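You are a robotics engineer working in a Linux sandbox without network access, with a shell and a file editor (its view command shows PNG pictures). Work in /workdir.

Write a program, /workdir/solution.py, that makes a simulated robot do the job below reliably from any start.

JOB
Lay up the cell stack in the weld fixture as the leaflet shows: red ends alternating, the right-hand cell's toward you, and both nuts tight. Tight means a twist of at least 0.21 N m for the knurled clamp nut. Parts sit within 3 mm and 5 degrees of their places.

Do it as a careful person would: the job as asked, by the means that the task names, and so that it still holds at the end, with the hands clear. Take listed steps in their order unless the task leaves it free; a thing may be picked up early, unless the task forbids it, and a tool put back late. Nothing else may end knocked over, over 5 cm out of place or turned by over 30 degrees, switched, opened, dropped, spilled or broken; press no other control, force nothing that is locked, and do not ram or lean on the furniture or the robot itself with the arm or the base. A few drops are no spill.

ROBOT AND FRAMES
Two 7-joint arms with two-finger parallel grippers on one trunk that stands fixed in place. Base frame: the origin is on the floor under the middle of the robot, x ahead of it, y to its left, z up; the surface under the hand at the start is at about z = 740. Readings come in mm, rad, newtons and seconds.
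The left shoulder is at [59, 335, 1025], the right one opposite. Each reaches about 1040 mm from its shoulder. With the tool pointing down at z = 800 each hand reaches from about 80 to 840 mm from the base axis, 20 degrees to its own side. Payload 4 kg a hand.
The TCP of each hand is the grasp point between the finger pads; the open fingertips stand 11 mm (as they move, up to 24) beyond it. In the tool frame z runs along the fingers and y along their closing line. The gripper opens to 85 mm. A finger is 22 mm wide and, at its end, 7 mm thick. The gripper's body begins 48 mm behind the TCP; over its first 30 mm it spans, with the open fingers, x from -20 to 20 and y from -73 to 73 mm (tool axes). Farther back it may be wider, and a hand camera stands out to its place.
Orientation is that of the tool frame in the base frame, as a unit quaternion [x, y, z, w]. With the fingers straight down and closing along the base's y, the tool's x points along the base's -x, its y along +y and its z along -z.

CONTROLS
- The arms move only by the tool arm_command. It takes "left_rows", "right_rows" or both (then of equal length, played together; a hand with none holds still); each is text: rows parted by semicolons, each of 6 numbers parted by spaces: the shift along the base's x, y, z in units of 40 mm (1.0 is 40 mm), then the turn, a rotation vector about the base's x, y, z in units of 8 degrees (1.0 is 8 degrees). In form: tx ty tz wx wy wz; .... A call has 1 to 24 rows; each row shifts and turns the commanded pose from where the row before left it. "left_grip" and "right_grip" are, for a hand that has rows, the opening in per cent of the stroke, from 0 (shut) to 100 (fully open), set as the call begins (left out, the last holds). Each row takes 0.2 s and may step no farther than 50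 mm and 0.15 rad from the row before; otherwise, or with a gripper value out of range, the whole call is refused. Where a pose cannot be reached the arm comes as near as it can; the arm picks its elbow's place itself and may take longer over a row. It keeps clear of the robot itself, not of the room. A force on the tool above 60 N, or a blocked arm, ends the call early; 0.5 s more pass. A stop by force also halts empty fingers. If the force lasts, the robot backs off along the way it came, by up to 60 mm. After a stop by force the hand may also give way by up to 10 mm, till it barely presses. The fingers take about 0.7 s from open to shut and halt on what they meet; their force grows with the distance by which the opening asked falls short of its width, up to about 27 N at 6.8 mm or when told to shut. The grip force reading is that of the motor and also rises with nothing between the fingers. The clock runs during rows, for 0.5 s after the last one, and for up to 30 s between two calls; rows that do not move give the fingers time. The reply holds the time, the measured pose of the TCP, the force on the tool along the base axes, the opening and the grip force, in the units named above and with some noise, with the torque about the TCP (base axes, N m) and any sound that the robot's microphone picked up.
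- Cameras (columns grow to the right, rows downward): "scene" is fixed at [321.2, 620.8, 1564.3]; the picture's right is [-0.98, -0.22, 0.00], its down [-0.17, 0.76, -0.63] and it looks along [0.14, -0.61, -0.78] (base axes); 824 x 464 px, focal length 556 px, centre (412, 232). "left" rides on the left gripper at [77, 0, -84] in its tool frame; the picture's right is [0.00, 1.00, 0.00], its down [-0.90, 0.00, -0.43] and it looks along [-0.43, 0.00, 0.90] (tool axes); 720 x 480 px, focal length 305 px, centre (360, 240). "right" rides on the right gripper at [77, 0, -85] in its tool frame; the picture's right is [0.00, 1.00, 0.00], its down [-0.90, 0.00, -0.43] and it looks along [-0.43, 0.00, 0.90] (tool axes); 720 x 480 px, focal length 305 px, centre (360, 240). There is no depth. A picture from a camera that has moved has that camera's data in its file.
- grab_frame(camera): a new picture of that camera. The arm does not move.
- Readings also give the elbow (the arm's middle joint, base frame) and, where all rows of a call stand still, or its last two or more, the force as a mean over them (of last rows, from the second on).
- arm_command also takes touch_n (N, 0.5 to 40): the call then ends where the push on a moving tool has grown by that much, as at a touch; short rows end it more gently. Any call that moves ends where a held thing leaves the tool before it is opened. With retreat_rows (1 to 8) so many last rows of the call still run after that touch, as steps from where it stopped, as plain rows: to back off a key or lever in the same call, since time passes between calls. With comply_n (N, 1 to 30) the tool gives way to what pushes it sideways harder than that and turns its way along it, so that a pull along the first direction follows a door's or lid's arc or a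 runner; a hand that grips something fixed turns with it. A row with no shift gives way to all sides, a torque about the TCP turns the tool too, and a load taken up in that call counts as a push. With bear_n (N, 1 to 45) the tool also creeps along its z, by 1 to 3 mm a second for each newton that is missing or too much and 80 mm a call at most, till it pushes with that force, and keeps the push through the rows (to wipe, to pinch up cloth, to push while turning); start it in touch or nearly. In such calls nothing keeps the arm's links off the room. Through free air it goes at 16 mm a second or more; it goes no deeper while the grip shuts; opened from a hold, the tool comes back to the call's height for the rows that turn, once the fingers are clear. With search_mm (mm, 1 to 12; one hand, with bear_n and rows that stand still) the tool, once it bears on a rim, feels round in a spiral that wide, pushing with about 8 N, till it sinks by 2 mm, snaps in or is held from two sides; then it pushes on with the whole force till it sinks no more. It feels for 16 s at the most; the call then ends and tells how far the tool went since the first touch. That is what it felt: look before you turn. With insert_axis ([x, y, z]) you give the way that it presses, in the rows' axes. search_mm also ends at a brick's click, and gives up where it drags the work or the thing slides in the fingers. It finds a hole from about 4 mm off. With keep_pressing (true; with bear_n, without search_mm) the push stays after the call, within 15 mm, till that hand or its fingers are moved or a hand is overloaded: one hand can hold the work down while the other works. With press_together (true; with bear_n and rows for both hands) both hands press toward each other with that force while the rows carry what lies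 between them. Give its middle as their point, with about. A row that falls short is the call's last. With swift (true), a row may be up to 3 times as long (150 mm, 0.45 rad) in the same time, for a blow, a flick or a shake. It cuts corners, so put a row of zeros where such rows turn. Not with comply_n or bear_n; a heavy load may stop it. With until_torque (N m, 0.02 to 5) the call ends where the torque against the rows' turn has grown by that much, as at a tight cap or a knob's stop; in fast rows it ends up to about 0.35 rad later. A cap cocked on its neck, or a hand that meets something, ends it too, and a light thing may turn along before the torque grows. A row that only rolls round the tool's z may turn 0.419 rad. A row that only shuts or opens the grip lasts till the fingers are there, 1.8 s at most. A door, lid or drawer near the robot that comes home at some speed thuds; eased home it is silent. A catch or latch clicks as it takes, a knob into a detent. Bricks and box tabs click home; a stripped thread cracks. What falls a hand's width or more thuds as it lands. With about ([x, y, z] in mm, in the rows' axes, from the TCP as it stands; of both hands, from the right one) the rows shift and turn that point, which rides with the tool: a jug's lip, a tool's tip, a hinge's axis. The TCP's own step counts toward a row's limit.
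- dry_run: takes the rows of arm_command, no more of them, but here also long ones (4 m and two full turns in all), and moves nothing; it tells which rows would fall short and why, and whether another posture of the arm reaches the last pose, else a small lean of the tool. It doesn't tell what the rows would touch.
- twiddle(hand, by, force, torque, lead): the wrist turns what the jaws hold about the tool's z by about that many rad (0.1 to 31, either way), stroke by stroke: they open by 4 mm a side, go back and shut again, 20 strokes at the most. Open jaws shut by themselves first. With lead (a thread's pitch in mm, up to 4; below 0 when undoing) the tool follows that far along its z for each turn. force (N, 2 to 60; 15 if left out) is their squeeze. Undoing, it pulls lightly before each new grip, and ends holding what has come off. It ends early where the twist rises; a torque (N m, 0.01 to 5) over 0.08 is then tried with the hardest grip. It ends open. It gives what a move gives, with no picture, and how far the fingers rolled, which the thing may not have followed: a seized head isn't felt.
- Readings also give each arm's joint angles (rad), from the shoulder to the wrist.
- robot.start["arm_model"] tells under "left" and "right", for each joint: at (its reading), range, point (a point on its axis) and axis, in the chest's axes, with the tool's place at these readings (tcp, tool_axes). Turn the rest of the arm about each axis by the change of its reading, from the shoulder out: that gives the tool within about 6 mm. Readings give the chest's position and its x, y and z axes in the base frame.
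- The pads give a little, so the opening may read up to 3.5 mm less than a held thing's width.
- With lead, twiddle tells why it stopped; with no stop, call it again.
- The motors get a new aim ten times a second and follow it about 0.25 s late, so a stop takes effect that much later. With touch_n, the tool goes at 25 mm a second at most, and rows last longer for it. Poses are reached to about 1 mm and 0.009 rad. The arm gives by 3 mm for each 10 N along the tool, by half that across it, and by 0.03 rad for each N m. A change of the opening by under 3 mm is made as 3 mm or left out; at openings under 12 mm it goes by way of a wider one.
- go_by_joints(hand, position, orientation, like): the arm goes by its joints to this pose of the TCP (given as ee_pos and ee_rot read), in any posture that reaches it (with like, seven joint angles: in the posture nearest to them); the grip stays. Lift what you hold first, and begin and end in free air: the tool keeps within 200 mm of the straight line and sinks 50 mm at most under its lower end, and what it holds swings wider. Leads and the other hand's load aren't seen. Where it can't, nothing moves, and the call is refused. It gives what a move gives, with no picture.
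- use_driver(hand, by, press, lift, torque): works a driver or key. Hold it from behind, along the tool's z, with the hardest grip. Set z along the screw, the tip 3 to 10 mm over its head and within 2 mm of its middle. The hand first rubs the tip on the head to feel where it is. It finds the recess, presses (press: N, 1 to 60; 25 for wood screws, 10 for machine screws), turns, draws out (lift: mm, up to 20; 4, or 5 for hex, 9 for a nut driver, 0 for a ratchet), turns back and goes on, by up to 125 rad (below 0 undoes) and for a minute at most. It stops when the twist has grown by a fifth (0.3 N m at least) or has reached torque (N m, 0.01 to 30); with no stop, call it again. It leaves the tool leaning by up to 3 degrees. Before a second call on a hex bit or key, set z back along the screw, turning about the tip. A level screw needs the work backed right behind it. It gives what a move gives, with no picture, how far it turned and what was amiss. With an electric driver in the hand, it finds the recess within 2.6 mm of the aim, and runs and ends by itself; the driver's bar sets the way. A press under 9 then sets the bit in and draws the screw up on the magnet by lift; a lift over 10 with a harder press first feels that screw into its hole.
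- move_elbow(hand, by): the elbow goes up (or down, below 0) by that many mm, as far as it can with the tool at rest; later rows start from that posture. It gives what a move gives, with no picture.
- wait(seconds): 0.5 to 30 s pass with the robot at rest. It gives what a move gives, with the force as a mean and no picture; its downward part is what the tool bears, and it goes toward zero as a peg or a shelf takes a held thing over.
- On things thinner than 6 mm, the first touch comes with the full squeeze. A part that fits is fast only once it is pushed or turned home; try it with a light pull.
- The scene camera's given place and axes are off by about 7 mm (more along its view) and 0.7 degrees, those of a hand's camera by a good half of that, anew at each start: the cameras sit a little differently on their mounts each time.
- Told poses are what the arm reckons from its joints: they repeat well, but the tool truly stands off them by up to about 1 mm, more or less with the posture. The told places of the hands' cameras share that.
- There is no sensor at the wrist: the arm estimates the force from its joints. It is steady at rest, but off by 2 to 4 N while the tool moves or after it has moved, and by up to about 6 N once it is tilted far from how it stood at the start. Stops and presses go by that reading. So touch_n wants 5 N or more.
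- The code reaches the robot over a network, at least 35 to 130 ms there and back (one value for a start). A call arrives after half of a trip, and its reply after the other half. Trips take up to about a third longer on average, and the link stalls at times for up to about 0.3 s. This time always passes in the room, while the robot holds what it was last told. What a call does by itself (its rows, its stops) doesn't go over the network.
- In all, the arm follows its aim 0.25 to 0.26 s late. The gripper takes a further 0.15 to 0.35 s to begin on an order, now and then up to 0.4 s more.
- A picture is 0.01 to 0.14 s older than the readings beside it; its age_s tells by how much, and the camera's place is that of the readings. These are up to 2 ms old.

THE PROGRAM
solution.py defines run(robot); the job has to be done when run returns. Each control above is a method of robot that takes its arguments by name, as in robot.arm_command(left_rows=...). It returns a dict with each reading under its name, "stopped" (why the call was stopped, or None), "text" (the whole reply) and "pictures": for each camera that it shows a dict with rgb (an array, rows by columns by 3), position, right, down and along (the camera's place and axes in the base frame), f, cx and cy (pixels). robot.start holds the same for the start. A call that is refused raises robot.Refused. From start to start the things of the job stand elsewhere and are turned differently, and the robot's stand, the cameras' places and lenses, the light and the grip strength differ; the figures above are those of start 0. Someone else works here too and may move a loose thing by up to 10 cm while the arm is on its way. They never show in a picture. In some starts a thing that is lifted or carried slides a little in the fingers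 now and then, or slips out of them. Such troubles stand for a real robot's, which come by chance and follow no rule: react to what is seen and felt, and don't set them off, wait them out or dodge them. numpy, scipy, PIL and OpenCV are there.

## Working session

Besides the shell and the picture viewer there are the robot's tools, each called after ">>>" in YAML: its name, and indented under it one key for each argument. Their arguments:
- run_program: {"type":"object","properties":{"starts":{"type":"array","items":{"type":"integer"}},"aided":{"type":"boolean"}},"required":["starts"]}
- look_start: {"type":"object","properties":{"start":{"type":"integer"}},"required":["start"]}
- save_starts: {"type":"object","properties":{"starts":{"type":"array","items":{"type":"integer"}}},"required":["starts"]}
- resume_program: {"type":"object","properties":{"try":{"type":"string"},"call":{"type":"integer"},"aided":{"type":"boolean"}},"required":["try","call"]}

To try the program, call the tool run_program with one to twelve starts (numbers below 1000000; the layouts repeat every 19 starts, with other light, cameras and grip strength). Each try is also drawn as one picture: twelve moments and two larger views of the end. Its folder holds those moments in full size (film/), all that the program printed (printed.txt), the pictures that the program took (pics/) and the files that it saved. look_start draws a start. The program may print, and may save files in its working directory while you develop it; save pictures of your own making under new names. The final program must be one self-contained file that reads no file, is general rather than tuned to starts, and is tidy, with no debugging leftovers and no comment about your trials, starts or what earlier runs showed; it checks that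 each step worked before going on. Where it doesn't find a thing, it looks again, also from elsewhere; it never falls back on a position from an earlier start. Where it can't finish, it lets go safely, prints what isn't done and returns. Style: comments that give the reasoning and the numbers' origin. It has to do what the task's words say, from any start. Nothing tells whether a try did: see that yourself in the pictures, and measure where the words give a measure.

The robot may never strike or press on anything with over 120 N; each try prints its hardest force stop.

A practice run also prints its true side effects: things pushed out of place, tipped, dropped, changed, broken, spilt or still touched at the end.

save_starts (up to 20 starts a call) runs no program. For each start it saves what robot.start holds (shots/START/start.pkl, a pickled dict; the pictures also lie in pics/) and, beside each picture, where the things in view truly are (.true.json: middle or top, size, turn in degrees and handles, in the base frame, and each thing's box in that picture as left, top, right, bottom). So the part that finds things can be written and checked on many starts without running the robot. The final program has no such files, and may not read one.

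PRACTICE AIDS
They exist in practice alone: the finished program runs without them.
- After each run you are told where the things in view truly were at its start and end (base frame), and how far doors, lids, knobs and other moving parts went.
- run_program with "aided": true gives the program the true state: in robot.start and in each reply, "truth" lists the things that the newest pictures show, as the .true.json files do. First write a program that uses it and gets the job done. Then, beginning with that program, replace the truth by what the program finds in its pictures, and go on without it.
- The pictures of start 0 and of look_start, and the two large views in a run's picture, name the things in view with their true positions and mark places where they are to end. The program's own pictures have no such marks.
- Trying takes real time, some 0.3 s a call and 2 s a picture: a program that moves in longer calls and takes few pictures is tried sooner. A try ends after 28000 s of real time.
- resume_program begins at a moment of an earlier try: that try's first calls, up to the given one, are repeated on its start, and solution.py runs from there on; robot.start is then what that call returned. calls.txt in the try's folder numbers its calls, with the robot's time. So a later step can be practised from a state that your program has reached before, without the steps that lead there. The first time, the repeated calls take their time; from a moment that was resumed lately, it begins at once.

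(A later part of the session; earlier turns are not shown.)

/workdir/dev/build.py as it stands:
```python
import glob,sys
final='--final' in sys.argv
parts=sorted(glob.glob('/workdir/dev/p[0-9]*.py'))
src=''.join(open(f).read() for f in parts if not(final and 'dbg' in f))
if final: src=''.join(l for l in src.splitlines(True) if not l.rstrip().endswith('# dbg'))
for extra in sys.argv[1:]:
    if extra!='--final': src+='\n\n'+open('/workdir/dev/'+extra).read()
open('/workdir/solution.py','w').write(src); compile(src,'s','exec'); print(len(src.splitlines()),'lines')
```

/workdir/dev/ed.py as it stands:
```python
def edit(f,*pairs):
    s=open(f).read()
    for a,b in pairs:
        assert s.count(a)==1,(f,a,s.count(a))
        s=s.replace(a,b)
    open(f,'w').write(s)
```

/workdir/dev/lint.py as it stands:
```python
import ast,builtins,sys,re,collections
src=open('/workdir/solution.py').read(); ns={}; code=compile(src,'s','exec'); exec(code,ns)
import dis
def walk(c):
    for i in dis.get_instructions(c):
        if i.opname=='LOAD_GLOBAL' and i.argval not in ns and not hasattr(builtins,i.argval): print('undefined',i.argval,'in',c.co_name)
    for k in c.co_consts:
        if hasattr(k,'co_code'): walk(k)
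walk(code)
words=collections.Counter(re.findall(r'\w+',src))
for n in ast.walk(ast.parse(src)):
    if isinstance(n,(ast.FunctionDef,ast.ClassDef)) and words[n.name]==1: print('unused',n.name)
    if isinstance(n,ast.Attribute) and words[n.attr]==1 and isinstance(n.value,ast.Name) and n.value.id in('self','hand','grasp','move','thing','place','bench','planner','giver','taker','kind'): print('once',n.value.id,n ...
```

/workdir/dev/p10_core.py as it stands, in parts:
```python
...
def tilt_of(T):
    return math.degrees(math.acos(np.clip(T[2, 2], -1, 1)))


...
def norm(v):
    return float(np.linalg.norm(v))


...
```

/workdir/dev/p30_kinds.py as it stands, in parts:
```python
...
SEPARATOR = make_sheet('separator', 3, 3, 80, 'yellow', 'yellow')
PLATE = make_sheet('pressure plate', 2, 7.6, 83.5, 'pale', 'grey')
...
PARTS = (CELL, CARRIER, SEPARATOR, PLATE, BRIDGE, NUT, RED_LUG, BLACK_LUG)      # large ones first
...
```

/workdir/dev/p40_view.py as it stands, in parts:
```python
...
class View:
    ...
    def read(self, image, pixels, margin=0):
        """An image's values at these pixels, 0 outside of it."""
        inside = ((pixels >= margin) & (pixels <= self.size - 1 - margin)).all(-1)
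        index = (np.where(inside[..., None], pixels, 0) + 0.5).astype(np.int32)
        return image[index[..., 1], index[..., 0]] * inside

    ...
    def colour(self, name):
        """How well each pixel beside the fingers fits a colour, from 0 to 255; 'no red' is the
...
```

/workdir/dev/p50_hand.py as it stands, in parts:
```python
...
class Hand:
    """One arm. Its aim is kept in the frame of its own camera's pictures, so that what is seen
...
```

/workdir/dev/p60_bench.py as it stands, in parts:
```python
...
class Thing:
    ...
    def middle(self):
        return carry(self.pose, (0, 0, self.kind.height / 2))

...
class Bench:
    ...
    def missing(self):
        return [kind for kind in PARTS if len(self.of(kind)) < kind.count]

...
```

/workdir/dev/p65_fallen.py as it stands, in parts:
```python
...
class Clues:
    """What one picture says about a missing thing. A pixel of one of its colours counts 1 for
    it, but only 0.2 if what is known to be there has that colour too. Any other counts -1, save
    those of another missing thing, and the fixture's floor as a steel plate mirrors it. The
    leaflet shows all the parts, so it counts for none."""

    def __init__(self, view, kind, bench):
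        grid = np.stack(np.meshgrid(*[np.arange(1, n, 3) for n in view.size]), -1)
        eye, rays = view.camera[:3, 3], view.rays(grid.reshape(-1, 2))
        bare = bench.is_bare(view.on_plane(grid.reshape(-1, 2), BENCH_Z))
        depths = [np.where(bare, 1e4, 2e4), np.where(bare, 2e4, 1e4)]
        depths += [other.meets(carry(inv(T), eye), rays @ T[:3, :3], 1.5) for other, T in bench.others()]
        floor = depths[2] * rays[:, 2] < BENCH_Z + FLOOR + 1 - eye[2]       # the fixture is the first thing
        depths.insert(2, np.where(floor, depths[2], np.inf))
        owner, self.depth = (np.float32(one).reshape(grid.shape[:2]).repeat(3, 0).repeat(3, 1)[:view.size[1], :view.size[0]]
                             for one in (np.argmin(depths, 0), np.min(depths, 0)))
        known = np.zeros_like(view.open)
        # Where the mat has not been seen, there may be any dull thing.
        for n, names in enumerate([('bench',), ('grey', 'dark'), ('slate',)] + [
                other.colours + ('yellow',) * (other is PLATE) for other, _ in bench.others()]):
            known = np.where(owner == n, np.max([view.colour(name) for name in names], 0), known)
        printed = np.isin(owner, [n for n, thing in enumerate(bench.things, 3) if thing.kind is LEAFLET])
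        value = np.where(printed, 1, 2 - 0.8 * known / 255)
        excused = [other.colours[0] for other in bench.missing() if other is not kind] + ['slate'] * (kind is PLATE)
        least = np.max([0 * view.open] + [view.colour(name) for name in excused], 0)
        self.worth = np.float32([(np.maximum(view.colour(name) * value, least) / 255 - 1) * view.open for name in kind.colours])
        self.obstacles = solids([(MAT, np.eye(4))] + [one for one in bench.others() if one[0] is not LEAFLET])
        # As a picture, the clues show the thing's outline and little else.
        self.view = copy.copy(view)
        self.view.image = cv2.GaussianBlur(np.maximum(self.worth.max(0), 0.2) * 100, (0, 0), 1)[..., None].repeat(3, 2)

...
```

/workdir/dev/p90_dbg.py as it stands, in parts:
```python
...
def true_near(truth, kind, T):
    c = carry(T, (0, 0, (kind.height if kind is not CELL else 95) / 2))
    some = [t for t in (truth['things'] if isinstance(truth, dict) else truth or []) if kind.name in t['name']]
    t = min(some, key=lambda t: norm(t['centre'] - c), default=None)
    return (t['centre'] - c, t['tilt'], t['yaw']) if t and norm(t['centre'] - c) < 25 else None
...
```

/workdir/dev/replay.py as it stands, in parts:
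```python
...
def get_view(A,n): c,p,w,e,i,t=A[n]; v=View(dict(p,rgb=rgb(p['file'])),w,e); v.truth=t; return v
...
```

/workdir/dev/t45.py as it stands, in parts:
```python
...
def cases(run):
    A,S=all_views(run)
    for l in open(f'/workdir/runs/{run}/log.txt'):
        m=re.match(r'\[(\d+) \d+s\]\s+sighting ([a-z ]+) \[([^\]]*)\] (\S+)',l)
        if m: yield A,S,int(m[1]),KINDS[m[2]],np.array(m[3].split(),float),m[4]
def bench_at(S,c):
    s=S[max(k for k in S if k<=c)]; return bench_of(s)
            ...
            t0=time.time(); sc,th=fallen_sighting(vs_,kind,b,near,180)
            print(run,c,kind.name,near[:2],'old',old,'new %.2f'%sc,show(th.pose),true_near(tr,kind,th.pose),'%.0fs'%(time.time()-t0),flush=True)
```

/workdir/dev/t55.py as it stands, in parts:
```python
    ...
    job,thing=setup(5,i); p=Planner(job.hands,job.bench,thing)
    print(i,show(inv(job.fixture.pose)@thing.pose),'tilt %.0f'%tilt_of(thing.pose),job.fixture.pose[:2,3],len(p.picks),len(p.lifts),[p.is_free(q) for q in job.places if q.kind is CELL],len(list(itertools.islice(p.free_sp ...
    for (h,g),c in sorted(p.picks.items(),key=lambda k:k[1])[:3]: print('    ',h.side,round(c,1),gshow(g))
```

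```bash
cd /workdir/dev; grep -c "sighting pressure" ../runs/*/log.txt | grep -v ":0"; grep -h "sighting pressure" ../runs/028_start33/log.txt | tail -4 | cut -c1-220; sed -n '/^class Kind/,/^def make_fixture/p' p30*.py; sed -n 205,222p p30*.py; cat t34.py | head -20
```

```text
../runs/022_start14/log.txt:18
../runs/023_start15/log.txt:1
../runs/023_start16/log.txt:1
../runs/023_start17/log.txt:15
../runs/023_start9/log.txt:1
../runs/024_start28/log.txt:2
../runs/024_start32/log.txt:1
../runs/028_start100/log.txt:1
../runs/028_start112/log.txt:1
../runs/028_start116/log.txt:3
../runs/028_start33/log.txt:14
[513 1254s]   sighting pressure plate [ 590.98 -403.92  740.  ] 0.2 (847.41 -425.91 799.43 | -53.74 -22.43 114.39) TRUTH [([555.0, 6.0, 816.0], 33, -89.0), ([592.0, -405.0, 788.0], 0, -90.0)]
[526 1311s]   sighting pressure plate [ 820.64 -448.39  740.  ] 0.16 (910.53 -550.60 801.80 | 82.24 4.37 177.40) TRUTH [([555.0, 6.0, 816.0], 33, -89.0), ([592.0, -405.0, 788.0], 0, -90.0)]
[559 1428s]   sighting pressure plate [462.  28. 740.] 0.22 (574.71 20.75 774.32 | -5.32 -18.16 9.97) TRUTH (array([ -6.28, -16.32,   2.17]), 33, -89.0)
[568 1481s]   sighting pressure plate [561.28  22.32 740.  ] 0.31 (568.87 -10.41 780.21 | -27.39 -19.29 10.46) TRUTH (array([ 1.66, -0.25,  0.8 ]), 33, -89.0)
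class Kind(Shape):
    """A sort of thing: its shape, and the patches of colour by which it is first spotted."""

    def __init__(self, name, count, height, period, step, colours):
        super().__init__(step)
        self.name, self.count, self.height, self.colours = name, count, height, colours
        self.period = period        # the turn (degrees) after which it looks the same; 0: round
        self.mass = 0.0             # kg, where it matters
        self.patches = []           # (colour, points); the search starts from the very first point
        self.skin = []              # (colour, point, normal) on all sides, to find it when it has fallen

    def paint(self, colour, xs, ys, z):
        self.patches.append((colour, np.array([(x, y, z) for x in xs for y in ys], float)))
        if colour in self.colours:
            self.skin += [(colour, point, Z) for point in self.patches[-1][1]]

    def paint_ring(self, colour, half_x, half_y, z):
        a = np.radians(np.arange(15, 360, 30))
        self.patches.append((colour, np.c_[half_x * np.cos(a), half_y * np.sin(a), z + 0 * a]))

    def coat(self, colour, low, high, faces):
        """Skin along the rims of some of a box's faces, which are given by their normals."""
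        low, high = np.array(low, float), np.array(high, float)
        for face in faces:
            lines = [[(a, b)[int(n > 0)]] if n else np.linspace(a + 2, b - 2, 2 + int((b - a) / 22))
                     for a, b, n in zip(low, high, face)]
            self.skin += [(colour, point, face) for point in np.array(list(itertools.product(*lines)))
                          if (np.minimum(point - low, high - point) < 2.1).sum() > 1]

    def coat_rod(self, colour, radius, z0, z1):
        for out in (pose(yaw=yaw)[:3, 0] for yaw in range(0, 360, 36)):
            self.skin += [(colour, radius * out + z * Z, out) for z in (z0 + 2, z1 - 2)]
            self.skin += [(colour, (radius - 2) * out + z * Z, face) for z, face in ((z0, -Z), (z1, Z))]


PITCH = 30.33           # of the cells and the separators' slots
PLATE_Y = 63.4          # the pressure plates' slots
STUD_Y = 96.0
TERMINAL_X = 55.0
FLOOR, COMB_TOP, STUD_TOP = 14.0, 62.0, 128.0


def make_fixture():
    return kind


FIXTURE, LEAFLET = make_fixture(), make_leaflet()
SEPARATOR = make_sheet('separator', 3, 3, 80, 'yellow', 'yellow')
PLATE = make_sheet('pressure plate', 2, 7.6, 83.5, 'pale', 'grey')
CELL, CARRIER, NUT, BRIDGE = make_cell(), make_carrier(), make_nut(), make_bridge()
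RED_LUG, BLACK_LUG = make_lug('red pole lug', 'red'), make_lug('black pole lug', 'dark')
SHEETS, LUGS, BUSBARS = (SEPARATOR, PLATE), (RED_LUG, BLACK_LUG), (BRIDGE, RED_LUG, BLACK_LUG)
PARTS = (CELL, CARRIER, SEPARATOR, PLATE, BRIDGE, NUT, RED_LUG, BLACK_LUG)      # large ones first
RACKS = (make_rack('sheet rack', 75, 100, 30, [(y, 5, PLATE) if abs(y) == 80 else (y, 2.3, SEPARATOR) for y in range(-80, 81, 40)]),
         make_rack('cell rack', 80, 116, 21, [(y, 14.25, CELL) for y in range(-87, 88, 58)]))


def fingertip(width):
    """How far the fingertips stand beyond the TCP: the fingers swing on links 57 mm long."""
    return math.sqrt(57.15 ** 2 - (36.6 - (85 - width) / 2) ** 2) - 32.9

from replay import *
import lib
def bench_of(s,drop=None):
    b=Bench()
    for n,T,loose,*_ in s['things']: b.things.append(Thing(KINDS[n],T,loose))
    b.bare=np.unpackbits(s['bare'])[:b.bare.size].reshape(b.bare.shape).astype(bool)
    return b
if __name__=='__main__':
  ims=[]; lib.VERBOSE=True
  for run,snap,ns,kind in (('020_start2',184,(160,162,164),SEPARATOR),('019_start10',229,(214,216,218),PLATE)):
    A,S=all_views(run); s=S[min(k for k in S if k>=snap)]; b=bench_of(s); b0=bench_of(S[min(S)])
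    sv=[get_view(A,n) for n in sorted(A)[:16]]; t=time.time()
    for r in RACKS: b0.add_rack(r,sv); b.things.append(b0.things[-1])
    vs_=[get_view(A,n) for n in ns]; t1=time.time()
    sc,T=fallen_sighting(vs_,kind,b,b.things[0].pose[:3,3]+(45,-220,0),180); print(t1-t,time.time()-t1,sc)
    ims+=[overlay(v,[(kind,T,b.others())],2,30) for v in vs_]
  save('../v/m.png',grid(ims,3,.8))
```

```bash
cd /workdir/dev; cat lib.py | head -30; cat > t57.py <<'EOF'
# plate finder variants: python3 t57.py VARIANT runs...
from t45 import *
import lib
V=sys.argv[1]; src=open('p65_fallen.py').read()
if V=='excuse': src=src.replace("['slate'] * (kind is PLATE)","['slate', 'yellow'] * (kind is PLATE)")
if V=='pos':
    src=src.replace("np.maximum(view.colour(name) * value, least)","np.maximum(steel(view,name,kind,bench) * value, least)")
    src+="\ndef steel(view,name,kind,bench): return np.minimum(view.colour(name).astype(int)+view.colour('yellow'),255) if kind is PLATE and SEPARATOR not in bench.missing() else view.colour(name)\n"
ns_=dict(vars(lib)); exec(src,ns_)
for run in sys.argv[2:]:
    k=0
    for A,S,c,kind,near,old in cases(run):
        if kind is not PLATE or c>600: continue
        ns=[n for n in sorted(A) if A[n][4]<=c][-4:]; vs_=[get_view(A,n) for n in ns]; b=bench_at(S,c)
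        tr=[t for t in (vs_[-1].truth['things'] if isinstance(vs_[-1].truth,dict) else vs_[-1].truth or [])]
        for t in list(b.things):
            if t.kind in PARTS and t.kind is kind and not true_near(tr,kind,t.pose) or t.kind is kind and t.fallen and norm(t.middle[:2]-near[:2])<75: b.things.remove(t)
        k+=1
        if k>6 and run!='028_start33': break
        t0=time.time(); sc,th=ns_['fallen_sighting'](vs_,kind,b,near,180)
        tn=true_near(tr,kind,th.pose)
        print(run,c,near[:2].round(),'old',old,'new %.2f'%sc,'tilt %.0f'%tilt_of(th.pose),tn and (tn[0].round(),tn[1]),'%.0fs'%(time.time()-t0),flush=True)
EOF
R="028_start33 028_start116 028_start100 028_start112 024_start28 024_start32 023_start17 023_start15 023_start16 023_start9 022_start14"
(timeout 560 python3 t57.py excuse $R > /tmp/a.txt 2>&1 &) ; timeout 560 python3 t57.py pos $R > /tmp/b.txt 2>&1; sleep 5; paste -d'|' /tmp/a.txt <(cut -d' ' -f3- /tmp/b.txt | sed 's/.*new/new/') | cut -c1-200
```

```text
import glob, os, pickle, json, time
HERE=os.path.dirname(os.path.abspath(__file__))
for f in sorted(glob.glob(HERE+'/p[0-9]*.py')): exec(compile(open(f).read(),f,'exec'))
np.set_printoptions(precision=2,suppress=True,linewidth=170)
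def save(n,im): cv2.imwrite(n,np.ascontiguousarray(im[...,::-1]))
def vs(*ims):
    w=max(i.shape[1] for i in ims); return np.vstack([np.pad(i,((0,4),(0,w-i.shape[1]),(0,0))) for i in ims])
def hs(*ims):
    w=max(i.shape[0] for i in ims); return np.hstack([np.pad(i,((0,w-i.shape[0]),(0,4),(0,0))) for i in ims])
def overlay(v,items,zoom=2,pad=None,mask=False):
    im=np.clip(v.image,0,255).astype(np.uint8)
    if mask: im[v.open==0]=im[v.open==0]//2+np.uint8([60,0,60])
    im=cv2.resize(im,None,fx=zoom,fy=zoom,interpolation=cv2.INTER_CUBIC); A=[np.zeros((0,2))]
    for shape,T,others in items:
        e=Edges(v,shape,T,2,others); uv=v.project(carry(T,e.points)); A.append(uv)
        met=(e.strength*np.exp(-.5*((e.found-e.across(v,T)[:,None])/.8)**2)).max(1,initial=0)
        for p,m in zip(uv,met): cv2.circle(im,tuple(np.round(((p+.5)*zoom-.5)*16).astype(int)),18,(0,255,0) if m>.4 else (255,0,255),-1,cv2.LINE_AA,4)
    A=np.concatenate(A)
    if pad is not None and len(A):
        lo=np.maximum(A.min(0)-pad,0).astype(int)*zoom; hi=(A.max(0)+pad).astype(int)*zoom; im=im[lo[1]:hi[1],lo[0]:hi[0]]
    return np.ascontiguousarray(im[::-1,::-1])
def shot(n):
    st=pickle.load(open(f'{HERE}/../shots/{n}/start.pkl','rb')); T={}
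    for c in ('scene','left','right'):
        for t in json.load(open(f'{HERE}/../shots/{n}/pics/000_{c}.true.json'))['things']: T[(t['name'],tuple(t['centre']))]=t
    px=[t['centre'] for t in T.values() if t['name']=='pressure plate']; F=np.array([px[0][0]-45,(px[0][1]+px[1][1])/2+261,740])
    return st,list(T.values()),F
028_start33 210 [580.  -0.] old 0.09 new 0.09 tilt 7 None 27s|new 0.37 tilt 37 (array([ 2., -1.,  0.]), 36) 30s
028_start33 243 [462.  28.] old 0.2 new 0.28 tilt 36 (array([-3., -2., -2.]), 36) 26s|new 0.29 tilt 36 (array([-3., -2., -2.]), 36) 27s
028_start33 252 [572.  21.] old 0.13 new 0.12 tilt 20 (array([ -7., -23.,  -0.]), 36) 30s|new 0.34 tilt 36 (array([ 2., -1.,  0.]), 36) 34s
028_start33 262 [ 590. -260.] old 0.16 new 0.11 tilt 51 None 25s|new 0.10 tilt 84 None 28s
028_start33 275 [ 806. -385.] old 0.18 new 0.17 tilt 44 None 30s|new 0.17 tilt 89 None 30s
028_start33 285 [ 614. -132.] old 0.08 new 0.10 tilt 72 None 30s|new 0.24 tilt 33 (array([ 3.,  2., -1.]), 36) 27s
028_start33 315 [618.  40.] old 0.1 new 0.36 tilt 37 (array([ 2., -1.,  0.]), 36) 31s|new 0.37 tilt 37 (array([ 2., -1.,  0.]), 36) 31s
028_start33 324 [ 606. -116.] old 0.06 new 0.07 tilt 6 (array([ 6., -9., 16.]), 36) 31s|new 0.08 tilt 67 None 31s
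028_start33 334 [ 590. -304.] old 0.22 new 0.16 tilt 62 None 22s|new 0.15 tilt 55 None 25s
028_start33 347 [ 829. -404.] old 0.17 new 0.15 tilt 39 None 33s|new 0.21 tilt 86 None 34s
028_start33 513 [ 591. -404.] old 0.2 new 0.34 tilt 0 (array([ 2., -0.,  1.]), 0) 33s|new 0.34 tilt 0 (array([ 2., -0.,  1.]), 0) 34s
028_start33 526 [ 821. -448.] old 0.16 new 0.20 tilt 65 None 33s|new 0.22 tilt 84 None 32s
028_start33 559 [462.  28.] old 0.22 new 0.21 tilt 19 (array([ -2., -15.,   3.]), 33) 28s|new 0.33 tilt 33 (array([2., 0., 1.]), 33) 30s
028_start33 568 [561.  22.] old 0.31 new 0.32 tilt 33 (array([ 1., -0.,  1.]), 33) 34s|new 0.33 tilt 33 (array([ 2., -0.,  1.]), 33) 35s
028_start116 232 [683.  -2.] old 0.2 new 0.20 tilt 27 (array([-0., 16., -1.]), 18) 35s|new 0.20 tilt 21 (array([-1.,  9.,  1.]), 18) 35s
028_start116 241 [650. -18.] old 0.34 new 0.34 tilt 18 (array([-1.,  1.,  1.]), 18) 34s|new 0.34 tilt 18 (array([-1.,  1.,  1.]), 18) 34s
028_start116 310 [ 648. -129.] old 0.38 new 0.38 tilt 19 (array([-1.,  0.,  2.]), 19) 30s|new 0.38 tilt 19 (array([-1.,  0.,  2.]), 19) 27s
028_start100 212 [ 537. -232.] old 0.34 new 0.34 tilt 0 (array([1., 1., 2.]), 0) 29s|new 0.34 tilt 0 (array([1., 1., 2.]), 0) 32s
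```

```bash
cd /workdir/dev; cat > /tmp/e.py <<'EOF'
from ed import edit
edit('p65_fallen.py', ('''    those of another missing thing, and the fixture's floor as a steel plate mirrors it. The
    leaflet shows all the parts, so it counts for none."""
''','''    those of another missing thing. A steel plate also mirrors the fixture's floor and the
    separators. The leaflet shows all the parts, so it counts for none."""
'''),
('''        self.worth = np.float32([(np.maximum(view.colour(name) * value, least) / 255 - 1) * view.open for name in kind.colours])
''','''        mirrored = view.colour('yellow') * (kind is PLATE and SEPARATOR not in bench.missing())
        self.worth = np.float32([(np.maximum(cv2.add(view.colour(name), mirrored) * value, least) / 255 - 1) * view.open
                                 for name in kind.colours])
'''))
EOF
PYTHONPATH=. python3 /tmp/e.py; python3 build.py; python3 lint.py; timeout 100 python3 t45.py plate 028_start100 | cut -c1-200
```

```text
2469 lines
unused run
unused restore
unused __getattr__
028_start100 212 pressure plate [ 537.13 -232.08] old 0.34 new 0.34 (542.24 -273.56 752.69 | -0.04 -0.02 -0.18) (array([0.77, 0.53, 1.56]), 0, -90.0) 24s
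```

>>> run_program:
  starts: [36,37,38,39,40,41]
  aided: true

```text
start 36: the program ran to its end; ended at 1629 s after 577 calls; force stops 0; side effects: none; picture: runs/029_start36/film.png
truly, at the start (base frame, mm): prismatic cell middle [426.0, 279.0, 787.0], turned -64.0 degrees; prismatic cell middle [482.0, 134.0, 793.0], turned -90.0 degrees; prismatic cell middle [482.0, 76.0, 793.0], turned -90.0 degrees; prismatic cell middle [482.0, 18.0, 793.0], turned -90.0 degrees; pressure plate middle [492.0, -345.0, 788.0], turned -90.0 degrees; pressure plate middle [492.0, -505.0, 788.0], turned -90.0 degrees; insulating separator middle [492.0, -384.0, 786.0], turned -90.0 degrees; insulating separator middle [492.0, -426.0, 786.0], turned -90.0 degrees; insulating separator middle [492.0, -464.0, 786.0], turned -90.0 degrees; busbar carrier middle [289.0, -408.0, 753.0], turned -91.0 degrees; bridge busbar middle [299.0, 175.0, 750.0], turned -67.0 degrees; bridge busbar middle [249.0, 58.0, 750.0], turned 82.0 degrees; bridge busbar middle [343.0, 17.0, 750.0], turned 66.0 degrees; black pole lug middle [616.0, 66.0, 751.0], turned 14.0 degrees; red pole lug middle [599.0, -167.0, 751.0], turned 68.0 degrees; knurled clamp nut middle [287.0, -130.0, 748.0], turned -161.0 degrees
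truly, at the end (base frame, mm): prismatic cell middle [446.0, -119.0, 801.0], turned -90.0 degrees; prismatic cell middle [447.0, -180.0, 801.0], turned -90.0 degrees; prismatic cell middle [448.0, -210.0, 801.0], turned 90.0 degrees; prismatic cell middle [447.0, -150.0, 801.0], turned 90.0 degrees; pressure plate middle [446.0, -228.0, 796.0], turned -90.0 degrees; pressure plate middle [446.0, -101.0, 796.0], turned -90.0 degrees; insulating separator middle [447.0, -195.0, 794.0], turned -90.0 degrees; insulating separator middle [447.0, -165.0, 794.0], turned -90.0 degrees; insulating separator middle [448.0, -134.0, 794.0], turned -90.0 degrees; busbar carrier middle [447.0, -164.0, 858.0], turned -90.0 degrees; bridge busbar middle [502.0, -195.0, 859.0], turned -90.0 degrees; bridge busbar middle [503.0, -135.0, 859.0], turned 90.0 degrees; bridge busbar middle [392.0, -164.0, 859.0], turned 89.0 degrees; black pole lug middle [392.0, -118.0, 860.0], turned 90.0 degrees; red pole lug middle [391.0, -210.0, 860.0], turned 88.0 degrees; knurled clamp nut middle [447.0, -261.0, 862.0], turned 131.0 degrees
The stack is laid up and both nuts are tight.

start 37: the program ran to its end; ended at 1557 s after 734 calls; force stops 0; side effects: none; picture: runs/029_start37/film.png
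truly, at the start (base frame, mm): prismatic cell middle [417.0, 407.0, 787.0], turned -127.0 degrees; prismatic cell middle [532.0, 234.0, 793.0], turned -90.0 degrees; prismatic cell middle [532.0, 176.0, 793.0], turned -90.0 degrees; prismatic cell middle [532.0, 118.0, 793.0], turned -90.0 degrees; pressure plate middle [542.0, -245.0, 788.0], turned -90.0 degrees; pressure plate middle [542.0, -405.0, 788.0], turned -90.0 degrees; insulating separator middle [542.0, -284.0, 786.0], turned -90.0 degrees; insulating separator middle [542.0, -326.0, 786.0], turned -90.0 degrees; insulating separator middle [542.0, -364.0, 786.0], turned -90.0 degrees; busbar carrier middle [347.0, -301.0, 753.0], turned -90.0 degrees; bridge busbar middle [646.0, 360.0, 750.0], turned 66.0 degrees; bridge busbar middle [406.0, 178.0, 750.0], turned 171.0 degrees; bridge busbar middle [337.0, -65.0, 750.0], turned 83.0 degrees; black pole lug middle [289.0, 191.0, 751.0], turned 98.0 degrees; red pole lug middle [359.0, 233.0, 751.0], turned 20.0 degrees; knurled clamp nut middle [322.0, 66.0, 748.0], turned -62.0 degrees
truly, at the end (base frame, mm): prismatic cell middle [498.0, -19.0, 801.0], turned -90.0 degrees; prismatic cell middle [496.0, -50.0, 801.0], turned 90.0 degrees; prismatic cell middle [498.0, -110.0, 801.0], turned 90.0 degrees; prismatic cell middle [496.0, -80.0, 801.0], turned -90.0 degrees; pressure plate middle [497.0, -1.0, 796.0], turned -90.0 degrees; pressure plate middle [497.0, -128.0, 796.0], turned -90.0 degrees; insulating separator middle [497.0, -65.0, 794.0], turned -90.0 degrees; insulating separator middle [498.0, -35.0, 794.0], turned -90.0 degrees; insulating separator middle [497.0, -95.0, 794.0], turned -90.0 degrees; busbar carrier middle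 [497.0, -65.0, 858.0], turned -90.0 degrees; bridge busbar middle [551.0, -96.0, 859.0], turned 90.0 degrees; bridge busbar middle [442.0, -65.0, 859.0], turned 90.0 degrees; bridge busbar middle [552.0, -35.0, 859.0], turned 90.0 degrees; black pole lug middle [443.0, -19.0, 860.0], turned 94.0 degrees; red pole lug middle [443.0, -110.0, 860.0], turned 89.0 degrees; knurled clamp nut middle [497.0, 31.0, 862.0], turned -166.0 degrees
Trouble: the cell slipped out of the fingers
Trouble: the cell slipped out of the fingers
Trouble: the cell slipped out of the fingers
Trouble: the black pole lug is no longer where it was
The stack is laid up and both nuts are tight.

start 38: the program ran to its end; ended at 1475 s after 625 calls; force stops 0; side effects: none; picture: runs/029_start38/film.png
truly, at the start (base frame, mm): prismatic cell middle [632.0, 242.0, 793.0], turned -90.0 degrees; prismatic cell middle [632.0, 184.0, 793.0], turned -90.0 degrees; prismatic cell middle [632.0, 126.0, 793.0], turned -90.0 degrees; prismatic cell middle [632.0, 68.0, 793.0], turned -90.0 degrees; pressure plate middle [642.0, -295.0, 788.0], turned -90.0 degrees; pressure plate middle [642.0, -455.0, 788.0], turned -90.0 degrees; insulating separator middle [642.0, -334.0, 786.0], turned -90.0 degrees; insulating separator middle [642.0, -376.0, 786.0], turned -90.0 degrees; insulating separator middle [642.0, -414.0, 786.0], turned -90.0 degrees; busbar carrier middle [460.0, -378.0, 753.0], turned -84.0 degrees; bridge busbar middle [610.0, 348.0, 750.0], turned 39.0 degrees; bridge busbar middle [417.0, 140.0, 750.0], turned -61.0 degrees; bridge busbar middle [411.0, 274.0, 750.0], turned -160.0 degrees; black pole lug middle [503.0, 74.0, 751.0], turned 20.0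 degrees; red pole lug middle [395.0, 18.0, 751.0], turned -57.0 degrees; knurled clamp nut middle [446.0, -43.0, 748.0], turned -20.0 degrees
truly, at the end (base frame, mm): prismatic cell middle [597.0, -100.0, 801.0], turned 90.0 degrees; prismatic cell middle [598.0, -130.0, 801.0], turned -90.0 degrees; prismatic cell middle [596.0, -69.0, 801.0], turned -90.0 degrees; prismatic cell middle [596.0, -161.0, 801.0], turned 90.0 degrees; pressure plate middle [597.0, -51.0, 796.0], turned -90.0 degrees; pressure plate middle [598.0, -179.0, 796.0], turned -90.0 degrees; insulating separator middle [597.0, -85.0, 794.0], turned -90.0 degrees; insulating separator middle [597.0, -115.0, 794.0], turned -90.0 degrees; insulating separator middle [597.0, -145.0, 794.0], turned -90.0 degrees; busbar carrier middle [597.0, -115.0, 858.0], turned -90.0 degrees; bridge busbar middle [541.0, -115.0, 859.0], turned 90.0 degrees; black pole lug middle [542.0, -69.0, 860.0], turned 88.0 degrees; red pole lug middle [542.0, -161.0, 860.0], turned -89.0 degrees; knurled clamp nut middle [597.0, -19.0, 862.0], turned -113.0 degrees; knurled clamp nut middle [597.0, -211.0, 862.0], turned -54.0 degrees
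Trouble: the bridge busbar slipped out of the fingers
Trouble: the bridge busbar slipped out of the fingers
The stack is laid up and both nuts are tight.

start 39: the program ran to its end; ended at 1237 s after 620 calls; force stops 0; side effects: none; picture: runs/029_start39/film.png
truly, at the start (base frame, mm): prismatic cell middle [554.0, 355.0, 792.0], turned -24.0 degrees; prismatic cell middle [532.0, 234.0, 793.0], turned -90.0 degrees; prismatic cell middle [532.0, 176.0, 793.0], turned -90.0 degrees; prismatic cell middle [532.0, 118.0, 793.0], turned -90.0 degrees; pressure plate middle [542.0, -245.0, 788.0], turned -90.0 degrees; pressure plate middle [542.0, -405.0, 788.0], turned -90.0 degrees; insulating separator middle [542.0, -284.0, 786.0], turned -90.0 degrees; insulating separator middle [542.0, -326.0, 786.0], turned -90.0 degrees; insulating separator middle [542.0, -364.0, 786.0], turned -90.0 degrees; busbar carrier middle [354.0, -333.0, 753.0], turned -93.0 degrees; bridge busbar middle [373.0, 255.0, 750.0], turned 132.0 degrees; bridge busbar middle [349.0, 101.0, 750.0], turned 25.0 degrees; bridge busbar middle [362.0, 158.0, 750.0], turned 16.0 degrees; black pole lug middle [286.0, -5.0, 751.0], turned 89.0 degrees; red pole lug middle [284.0, 212.0, 751.0], turned 40.0 degrees; knurled clamp nut middle [315.0, -98.0, 748.0], turned 169.0 degrees
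truly, at the end (base frame, mm): prismatic cell middle [497.0, -50.0, 801.0], turned 90.0 degrees; prismatic cell middle [497.0, -111.0, 801.0], turned 90.0 degrees; prismatic cell middle [497.0, -80.0, 801.0], turned -90.0 degrees; prismatic cell middle [496.0, -19.0, 801.0], turned -90.0 degrees; pressure plate middle [497.0, -1.0, 796.0], turned -90.0 degrees; pressure plate middle [497.0, -128.0, 796.0], turned -90.0 degrees; insulating separator middle [496.0, -65.0, 794.0], turned -90.0 degrees; insulating separator middle [498.0, -35.0, 794.0], turned -90.0 degrees; insulating separator middle [497.0, -95.0, 794.0], turned -90.0 degrees; busbar carrier middle [498.0, -65.0, 858.0], turned -90.0 degrees; bridge busbar middle [552.0, -35.0, 859.0], turned 90.0 degrees; bridge busbar middle [553.0, -95.0, 859.0], turned 90.0 degrees; bridge busbar middle [444.0, -65.0, 859.0], turned 90.0 degrees; black pole lug middle [443.0, -20.0, 860.0], turned 90.0 degrees; red pole lug middle [443.0, -110.0, 860.0], turned 90.0 degrees; knurled clamp nut middle [497.0, -161.0, 862.0], turned 91.0 degrees
The stack is laid up and both nuts are tight.

start 40: the program ran to its end; ended at 1459 s after 719 calls; force stops 0; side effects: none; picture: runs/029_start40/film.png
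truly, at the start (base frame, mm): prismatic cell middle [600.0, 392.0, 787.0], turned -77.0 degrees; prismatic cell middle [682.0, 234.0, 793.0], turned -90.0 degrees; prismatic cell middle [682.0, 176.0, 793.0], turned -90.0 degrees; prismatic cell middle [667.0, 74.0, 787.0], turned -90.0 degrees; pressure plate middle [692.0, -245.0, 788.0], turned -90.0 degrees; pressure plate middle [692.0, -405.0, 788.0], turned -90.0 degrees; insulating separator middle [692.0, -283.0, 786.0], turned -90.0 degrees; insulating separator middle [692.0, -326.0, 786.0], turned -90.0 degrees; insulating separator middle [692.0, -363.0, 786.0], turned -90.0 degrees; busbar carrier middle [495.0, -438.0, 753.0], turned -102.0 degrees; bridge busbar middle [524.0, 96.0, 750.0], turned -120.0 degrees; bridge busbar middle [466.0, 41.0, 750.0], turned 85.0 degrees; bridge busbar middle [786.0, -96.0, 750.0], turned 145.0 degrees; black pole lug middle [497.0, 201.0, 751.0], turned -24.0 degrees; red pole lug middle [455.0, 125.0, 751.0], turned -40.0 degrees; knurled clamp nut middle [515.0, -36.0, 748.0], turned -140.0 degrees
truly, at the end (base frame, mm): prismatic cell middle [647.0, -50.0, 801.0], turned 90.0 degrees; prismatic cell middle [648.0, -80.0, 801.0], turned -90.0 degrees; prismatic cell middle [648.0, -111.0, 801.0], turned 89.0 degrees; prismatic cell middle [646.0, -19.0, 801.0], turned -90.0 degrees; pressure plate middle [647.0, -1.0, 796.0], turned -90.0 degrees; pressure plate middle [646.0, -129.0, 796.0], turned -90.0 degrees; insulating separator middle [647.0, -65.0, 794.0], turned -90.0 degrees; insulating separator middle [647.0, -95.0, 794.0], turned -90.0 degrees; insulating separator middle [647.0, -34.0, 794.0], turned -90.0 degrees; busbar carrier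 middle [647.0, -66.0, 858.0], turned -90.0 degrees; bridge busbar middle [702.0, -96.0, 859.0], turned -91.0 degrees; bridge busbar middle [703.0, -36.0, 859.0], turned 89.0 degrees; bridge busbar middle [592.0, -64.0, 859.0], turned -91.0 degrees; black pole lug middle [593.0, -19.0, 860.0], turned -90.0 degrees; red pole lug middle [592.0, -111.0, 860.0], turned -89.0 degrees; knurled clamp nut middle [647.0, -161.0, 862.0], turned 123.0 degrees
Trouble: the busbar carrier is no longer where it was
Trouble: the clamp nut is no longer where it was
The stack is laid up and both nuts are tight.

start 41: the program ran to its end; ended at 1452 s after 674 calls; force stops 0; side effects: none; picture: runs/029_start41/film.png
truly, at the start (base frame, mm): prismatic cell middle [653.0, 319.0, 791.0], turned 174.0 degrees; prismatic cell middle [632.0, 184.0, 793.0], turned -90.0 degrees; prismatic cell middle [632.0, 126.0, 793.0], turned -90.0 degrees; prismatic cell middle [632.0, 68.0, 793.0], turned -90.0 degrees; pressure plate middle [642.0, -295.0, 788.0], turned -90.0 degrees; pressure plate middle [642.0, -455.0, 788.0], turned -90.0 degrees; insulating separator middle [642.0, -334.0, 786.0], turned -90.0 degrees; insulating separator middle [642.0, -376.0, 786.0], turned -90.0 degrees; insulating separator middle [642.0, -414.0, 786.0], turned -90.0 degrees; busbar carrier middle [466.0, -401.0, 753.0], turned -89.0 degrees; bridge busbar middle [488.0, 216.0, 750.0], turned 20.0 degrees; bridge busbar middle [406.0, 59.0, 750.0], turned 169.0 degrees; bridge busbar middle [405.0, 129.0, 750.0], turned -77.0 degrees; black pole lug middle [510.0, 81.0, 751.0], turned 120.0 degrees; red pole lug middle [707.0, 10.0, 751.0], turned -170.0 degrees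; knurled clamp nut middle [434.0, -60.0, 748.0], turned -125.0 degrees
truly, at the end (base frame, mm): prismatic cell middle [597.0, -100.0, 801.0], turned 90.0 degrees; prismatic cell middle [596.0, -130.0, 801.0], turned -90.0 degrees; prismatic cell middle [597.0, -70.0, 801.0], turned -90.0 degrees; prismatic cell middle [598.0, -161.0, 801.0], turned 90.0 degrees; pressure plate middle [596.0, -51.0, 796.0], turned -90.0 degrees; pressure plate middle [597.0, -178.0, 796.0], turned -90.0 degrees; insulating separator middle [597.0, -85.0, 794.0], turned -90.0 degrees; insulating separator middle [598.0, -115.0, 794.0], turned -90.0 degrees; insulating separator middle [597.0, -145.0, 794.0], turned -90.0 degrees; busbar carrier middle [597.0, -115.0, 858.0], turned -90.0 degrees; bridge busbar middle [542.0, -115.0, 859.0], turned 89.0 degrees; bridge busbar middle [652.0, -146.0, 859.0], turned 90.0 degrees; bridge busbar middle [653.0, -86.0, 859.0], turned -90.0 degrees; black pole lug middle [543.0, -69.0, 860.0], turned 90.0 degrees; red pole lug middle [542.0, -161.0, 860.0], turned -89.0 degrees; knurled clamp nut middle [597.0, -19.0, 862.0], turned 152.0 degrees
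Trouble: the pressure plate slipped out of the fingers
Trouble: the clamp nut is no longer where it was
The stack is laid up and both nuts are tight.
```

View /workdir/runs/029_start38/film.png

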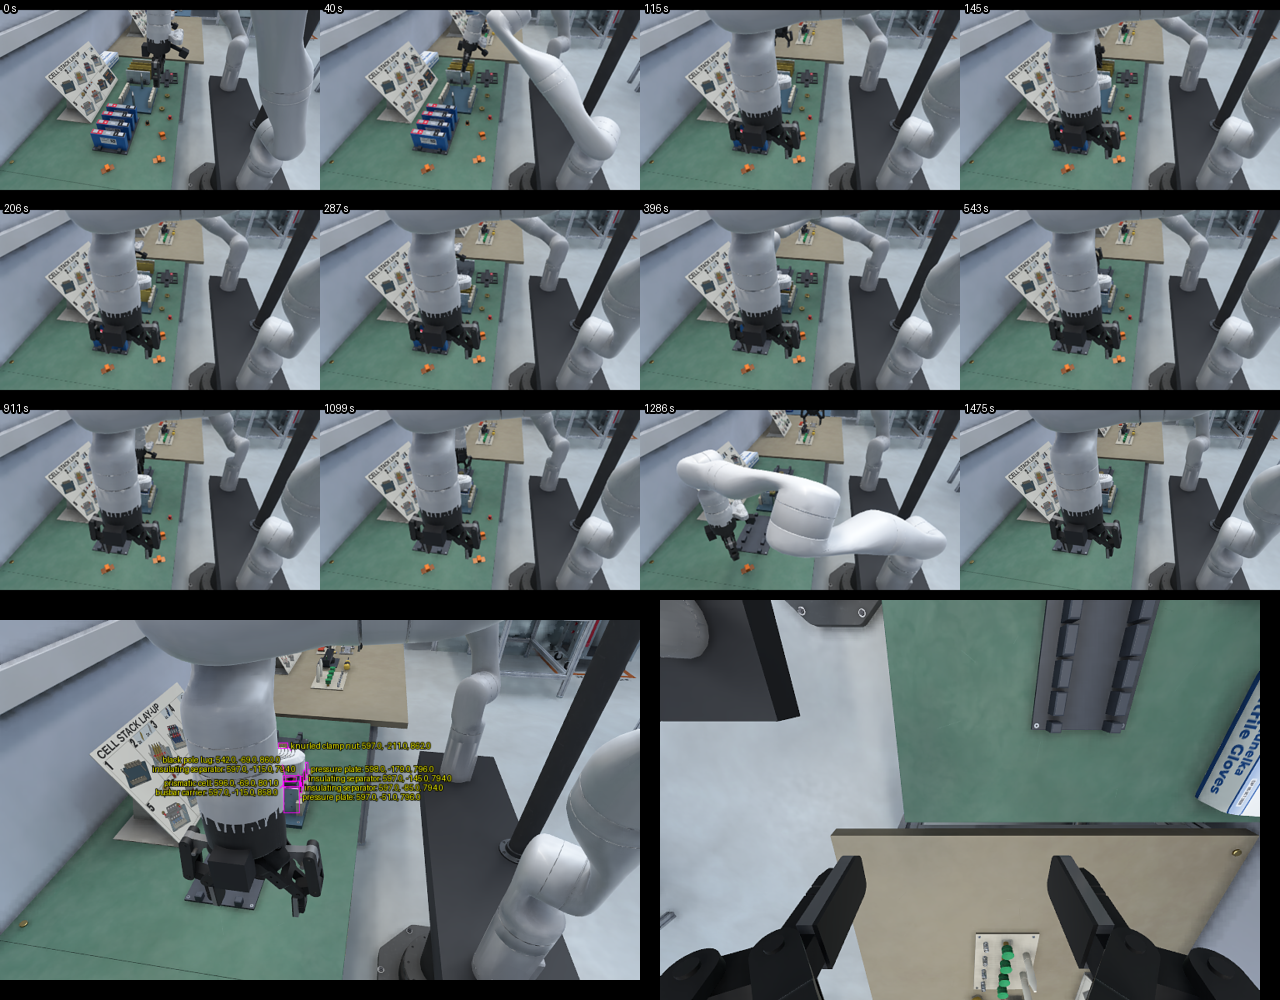

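```bash
cd /workdir/dev; grep -v "  new\|spot\|  rack\|calibrated\|anchor\|  held\|hover\|inspect\|not allowed\|in hand\|TRUTH gauge" ../runs/029_start38/log.txt | awk -F'[][ ]' '$2>=440' | cut -c1-230 | head -70
```

```text
[440 1189s]   fed False short 0 (0.84 -0.00 -0.41 | -0.06 -0.13 -0.17) [-1.7 -0.1  8.1]
[447 1196s]   seated [0.73 0.71] 0.72 (0.69 -1.13 -0.55 | -0.06 -0.79 -0.59) [0.72 0.72]
[448 1196s] far right bridge   right cost 3.2 place side [  0   0  20   0   0 -90] w 24 depth 12.5 lean 6 (411.94 273.96 740.14 | -0.01 -0.00 109.67) -> (653.23 -144.82 848.80 | 0.00 0.00 0.06)
[456 1209s]   gripped 24.0 20.2 [-2.3 -1.6  3.7] (0.18 0.60 -0.21 | 0.17 -0.16 0.06)
[457 1211s]    !! arm_command stopped in row 5 (right hand): the held thing left the tool; the commanded pose is now the measured one []
[457 1211s] TROUBLE the bridge busbar slipped out of the fingers
[471 1244s] far right bridge   right cost 3.0 place side [  0   0  20   0   0 180] w 16 depth 12.5 lean -6 (408.27 269.58 739.73 | -0.00 0.01 107.61) -> (653.23 -144.82 848.80 | 0.00 0.00 -179.94)
[480 1258s]   gripped 16.0 20.4 [-0.3  1.7  1.3] (0.01 0.20 -0.36 | 0.16 0.12 -0.01)
[490 1271s]   fed False short 0 (0.12 -0.58 -0.63 | 0.04 -0.03 -0.14) [-2.3 -1.4  4.2]
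[497 1278s]   seated [0.68 0.63] 0.66 (0.26 0.54 0.13 | 0.49 0.46 -0.06) [0.65 0.65]
[499 1283s] near bridge   left cost 2.6 place side [  0   0  20   0   0 -90] w 24 depth 12.5 lean 0 (610.69 348.40 739.67 | -0.16 -0.10 128.50) -> (543.20 -114.59 848.80 | 0.00 0.00 -179.94)
[508 1295s]   gripped 24.0 20.6 [0.7 0.4 0.4] (-0.68 0.56 -0.61 | 0.39 0.10 0.18)
[510 1299s]    !! arm_command stopped in row 7 (left hand): the held thing left the tool; the commanded pose is now the measured one ['heard: thud']
[510 1299s] TROUBLE the bridge busbar slipped out of the fingers
[520 1319s] near bridge   left cost 2.8 place side [ 0  0 20  0  0  0] w 16 depth 12.5 lean 0 (611.87 333.50 739.71 | 0.03 0.02 151.43) -> (543.20 -114.59 848.80 | 0.00 0.00 -179.94)
[529 1335s]   gripped 16.0 21.0 [-1.4 -0.9 -0.6] (0.47 0.01 -0.37 | -0.06 0.27 -0.06)
[539 1349s]   fed False short 0 (0.10 0.55 0.12 | 0.16 0.20 0.10) [-2.9 -1.1  5.4]
[546 1357s]   seated [0.68 0.67] 0.67 (1.78 0.48 -0.52 | -0.04 -1.52 -0.33) [0.67 0.67]
[547 1357s] black lug   left cost 2.3 place side [   0    0   22    0    0 -120] w 16 depth 14.7 lean 0 (504.31 73.92 740.24 | -0.02 0.01 110.21) -> (543.16 -69.10 848.80 | 0.00 0.00 -179.94)
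[557 1374s]   gripped 15.5 20.8 [-1.4  2.5 -0.3] (-0.37 0.75 -0.36 | -0.11 -0.14 -0.15)
[567 1387s]   fed False short 0 (0.10 0.47 1.45 | 0.05 0.10 -0.26) [-0.4  1.7  6.6]
[574 1395s]   seated [0.66 0.65] 0.64 (-0.04 0.37 0.75 | -0.26 -0.32 -1.64) [0.65 0.65]
[576 1401s] red lug   right cost 2.0 place side [  0   0  22   0   0 -30] w 16 depth 14.7 lean 0 (395.50 17.95 740.27 | -0.05 0.01 33.90) -> (543.25 -160.09 848.80 | 0.00 0.00 0.06)
[584 1414s]   gripped 16.0 21.1 [-0.9 -0.5  2.3] (-0.49 -0.32 -0.54 | -0.18 0.14 0.06)
[594 1425s]   fed False short 0 (-0.14 -0.08 0.20 | 0.02 0.02 0.68) [-2.2 -1.9  7.3]
[601 1433s]   seated [0.7  0.72] 0.66 (-0.88 -0.62 0.42 | -0.33 0.09 -0.00) [0.71 0.7 ]
[605 1436s]   seated [0.68 0.72] 0.65 (-0.74 -0.67 0.47 | -0.32 0.07 -0.00) [0.7 0.7]
[610 1448s]   seated [0.65 0.64] 0.6 (-0.18 0.52 0.83 | -0.18 -0.48 -1.66) [0.64 0.64]
[614 1456s]   seated [0.69 0.67] 0.68 (1.57 0.56 -0.62 | 0.24 -1.64 -0.61) [0.68 0.67]
[619 1466s]   seated [0.71 0.69] 0.7 (0.66 0.45 0.33 | 0.03 0.12 -0.51) [0.7  0.69]
[623 1470s]   seated [0.71 0.7 ] 0.71 (0.58 -1.18 -0.16 | -0.24 -0.86 -0.34) [0.7  0.71]
[625 1475s] real time 1288 cpu 126
```

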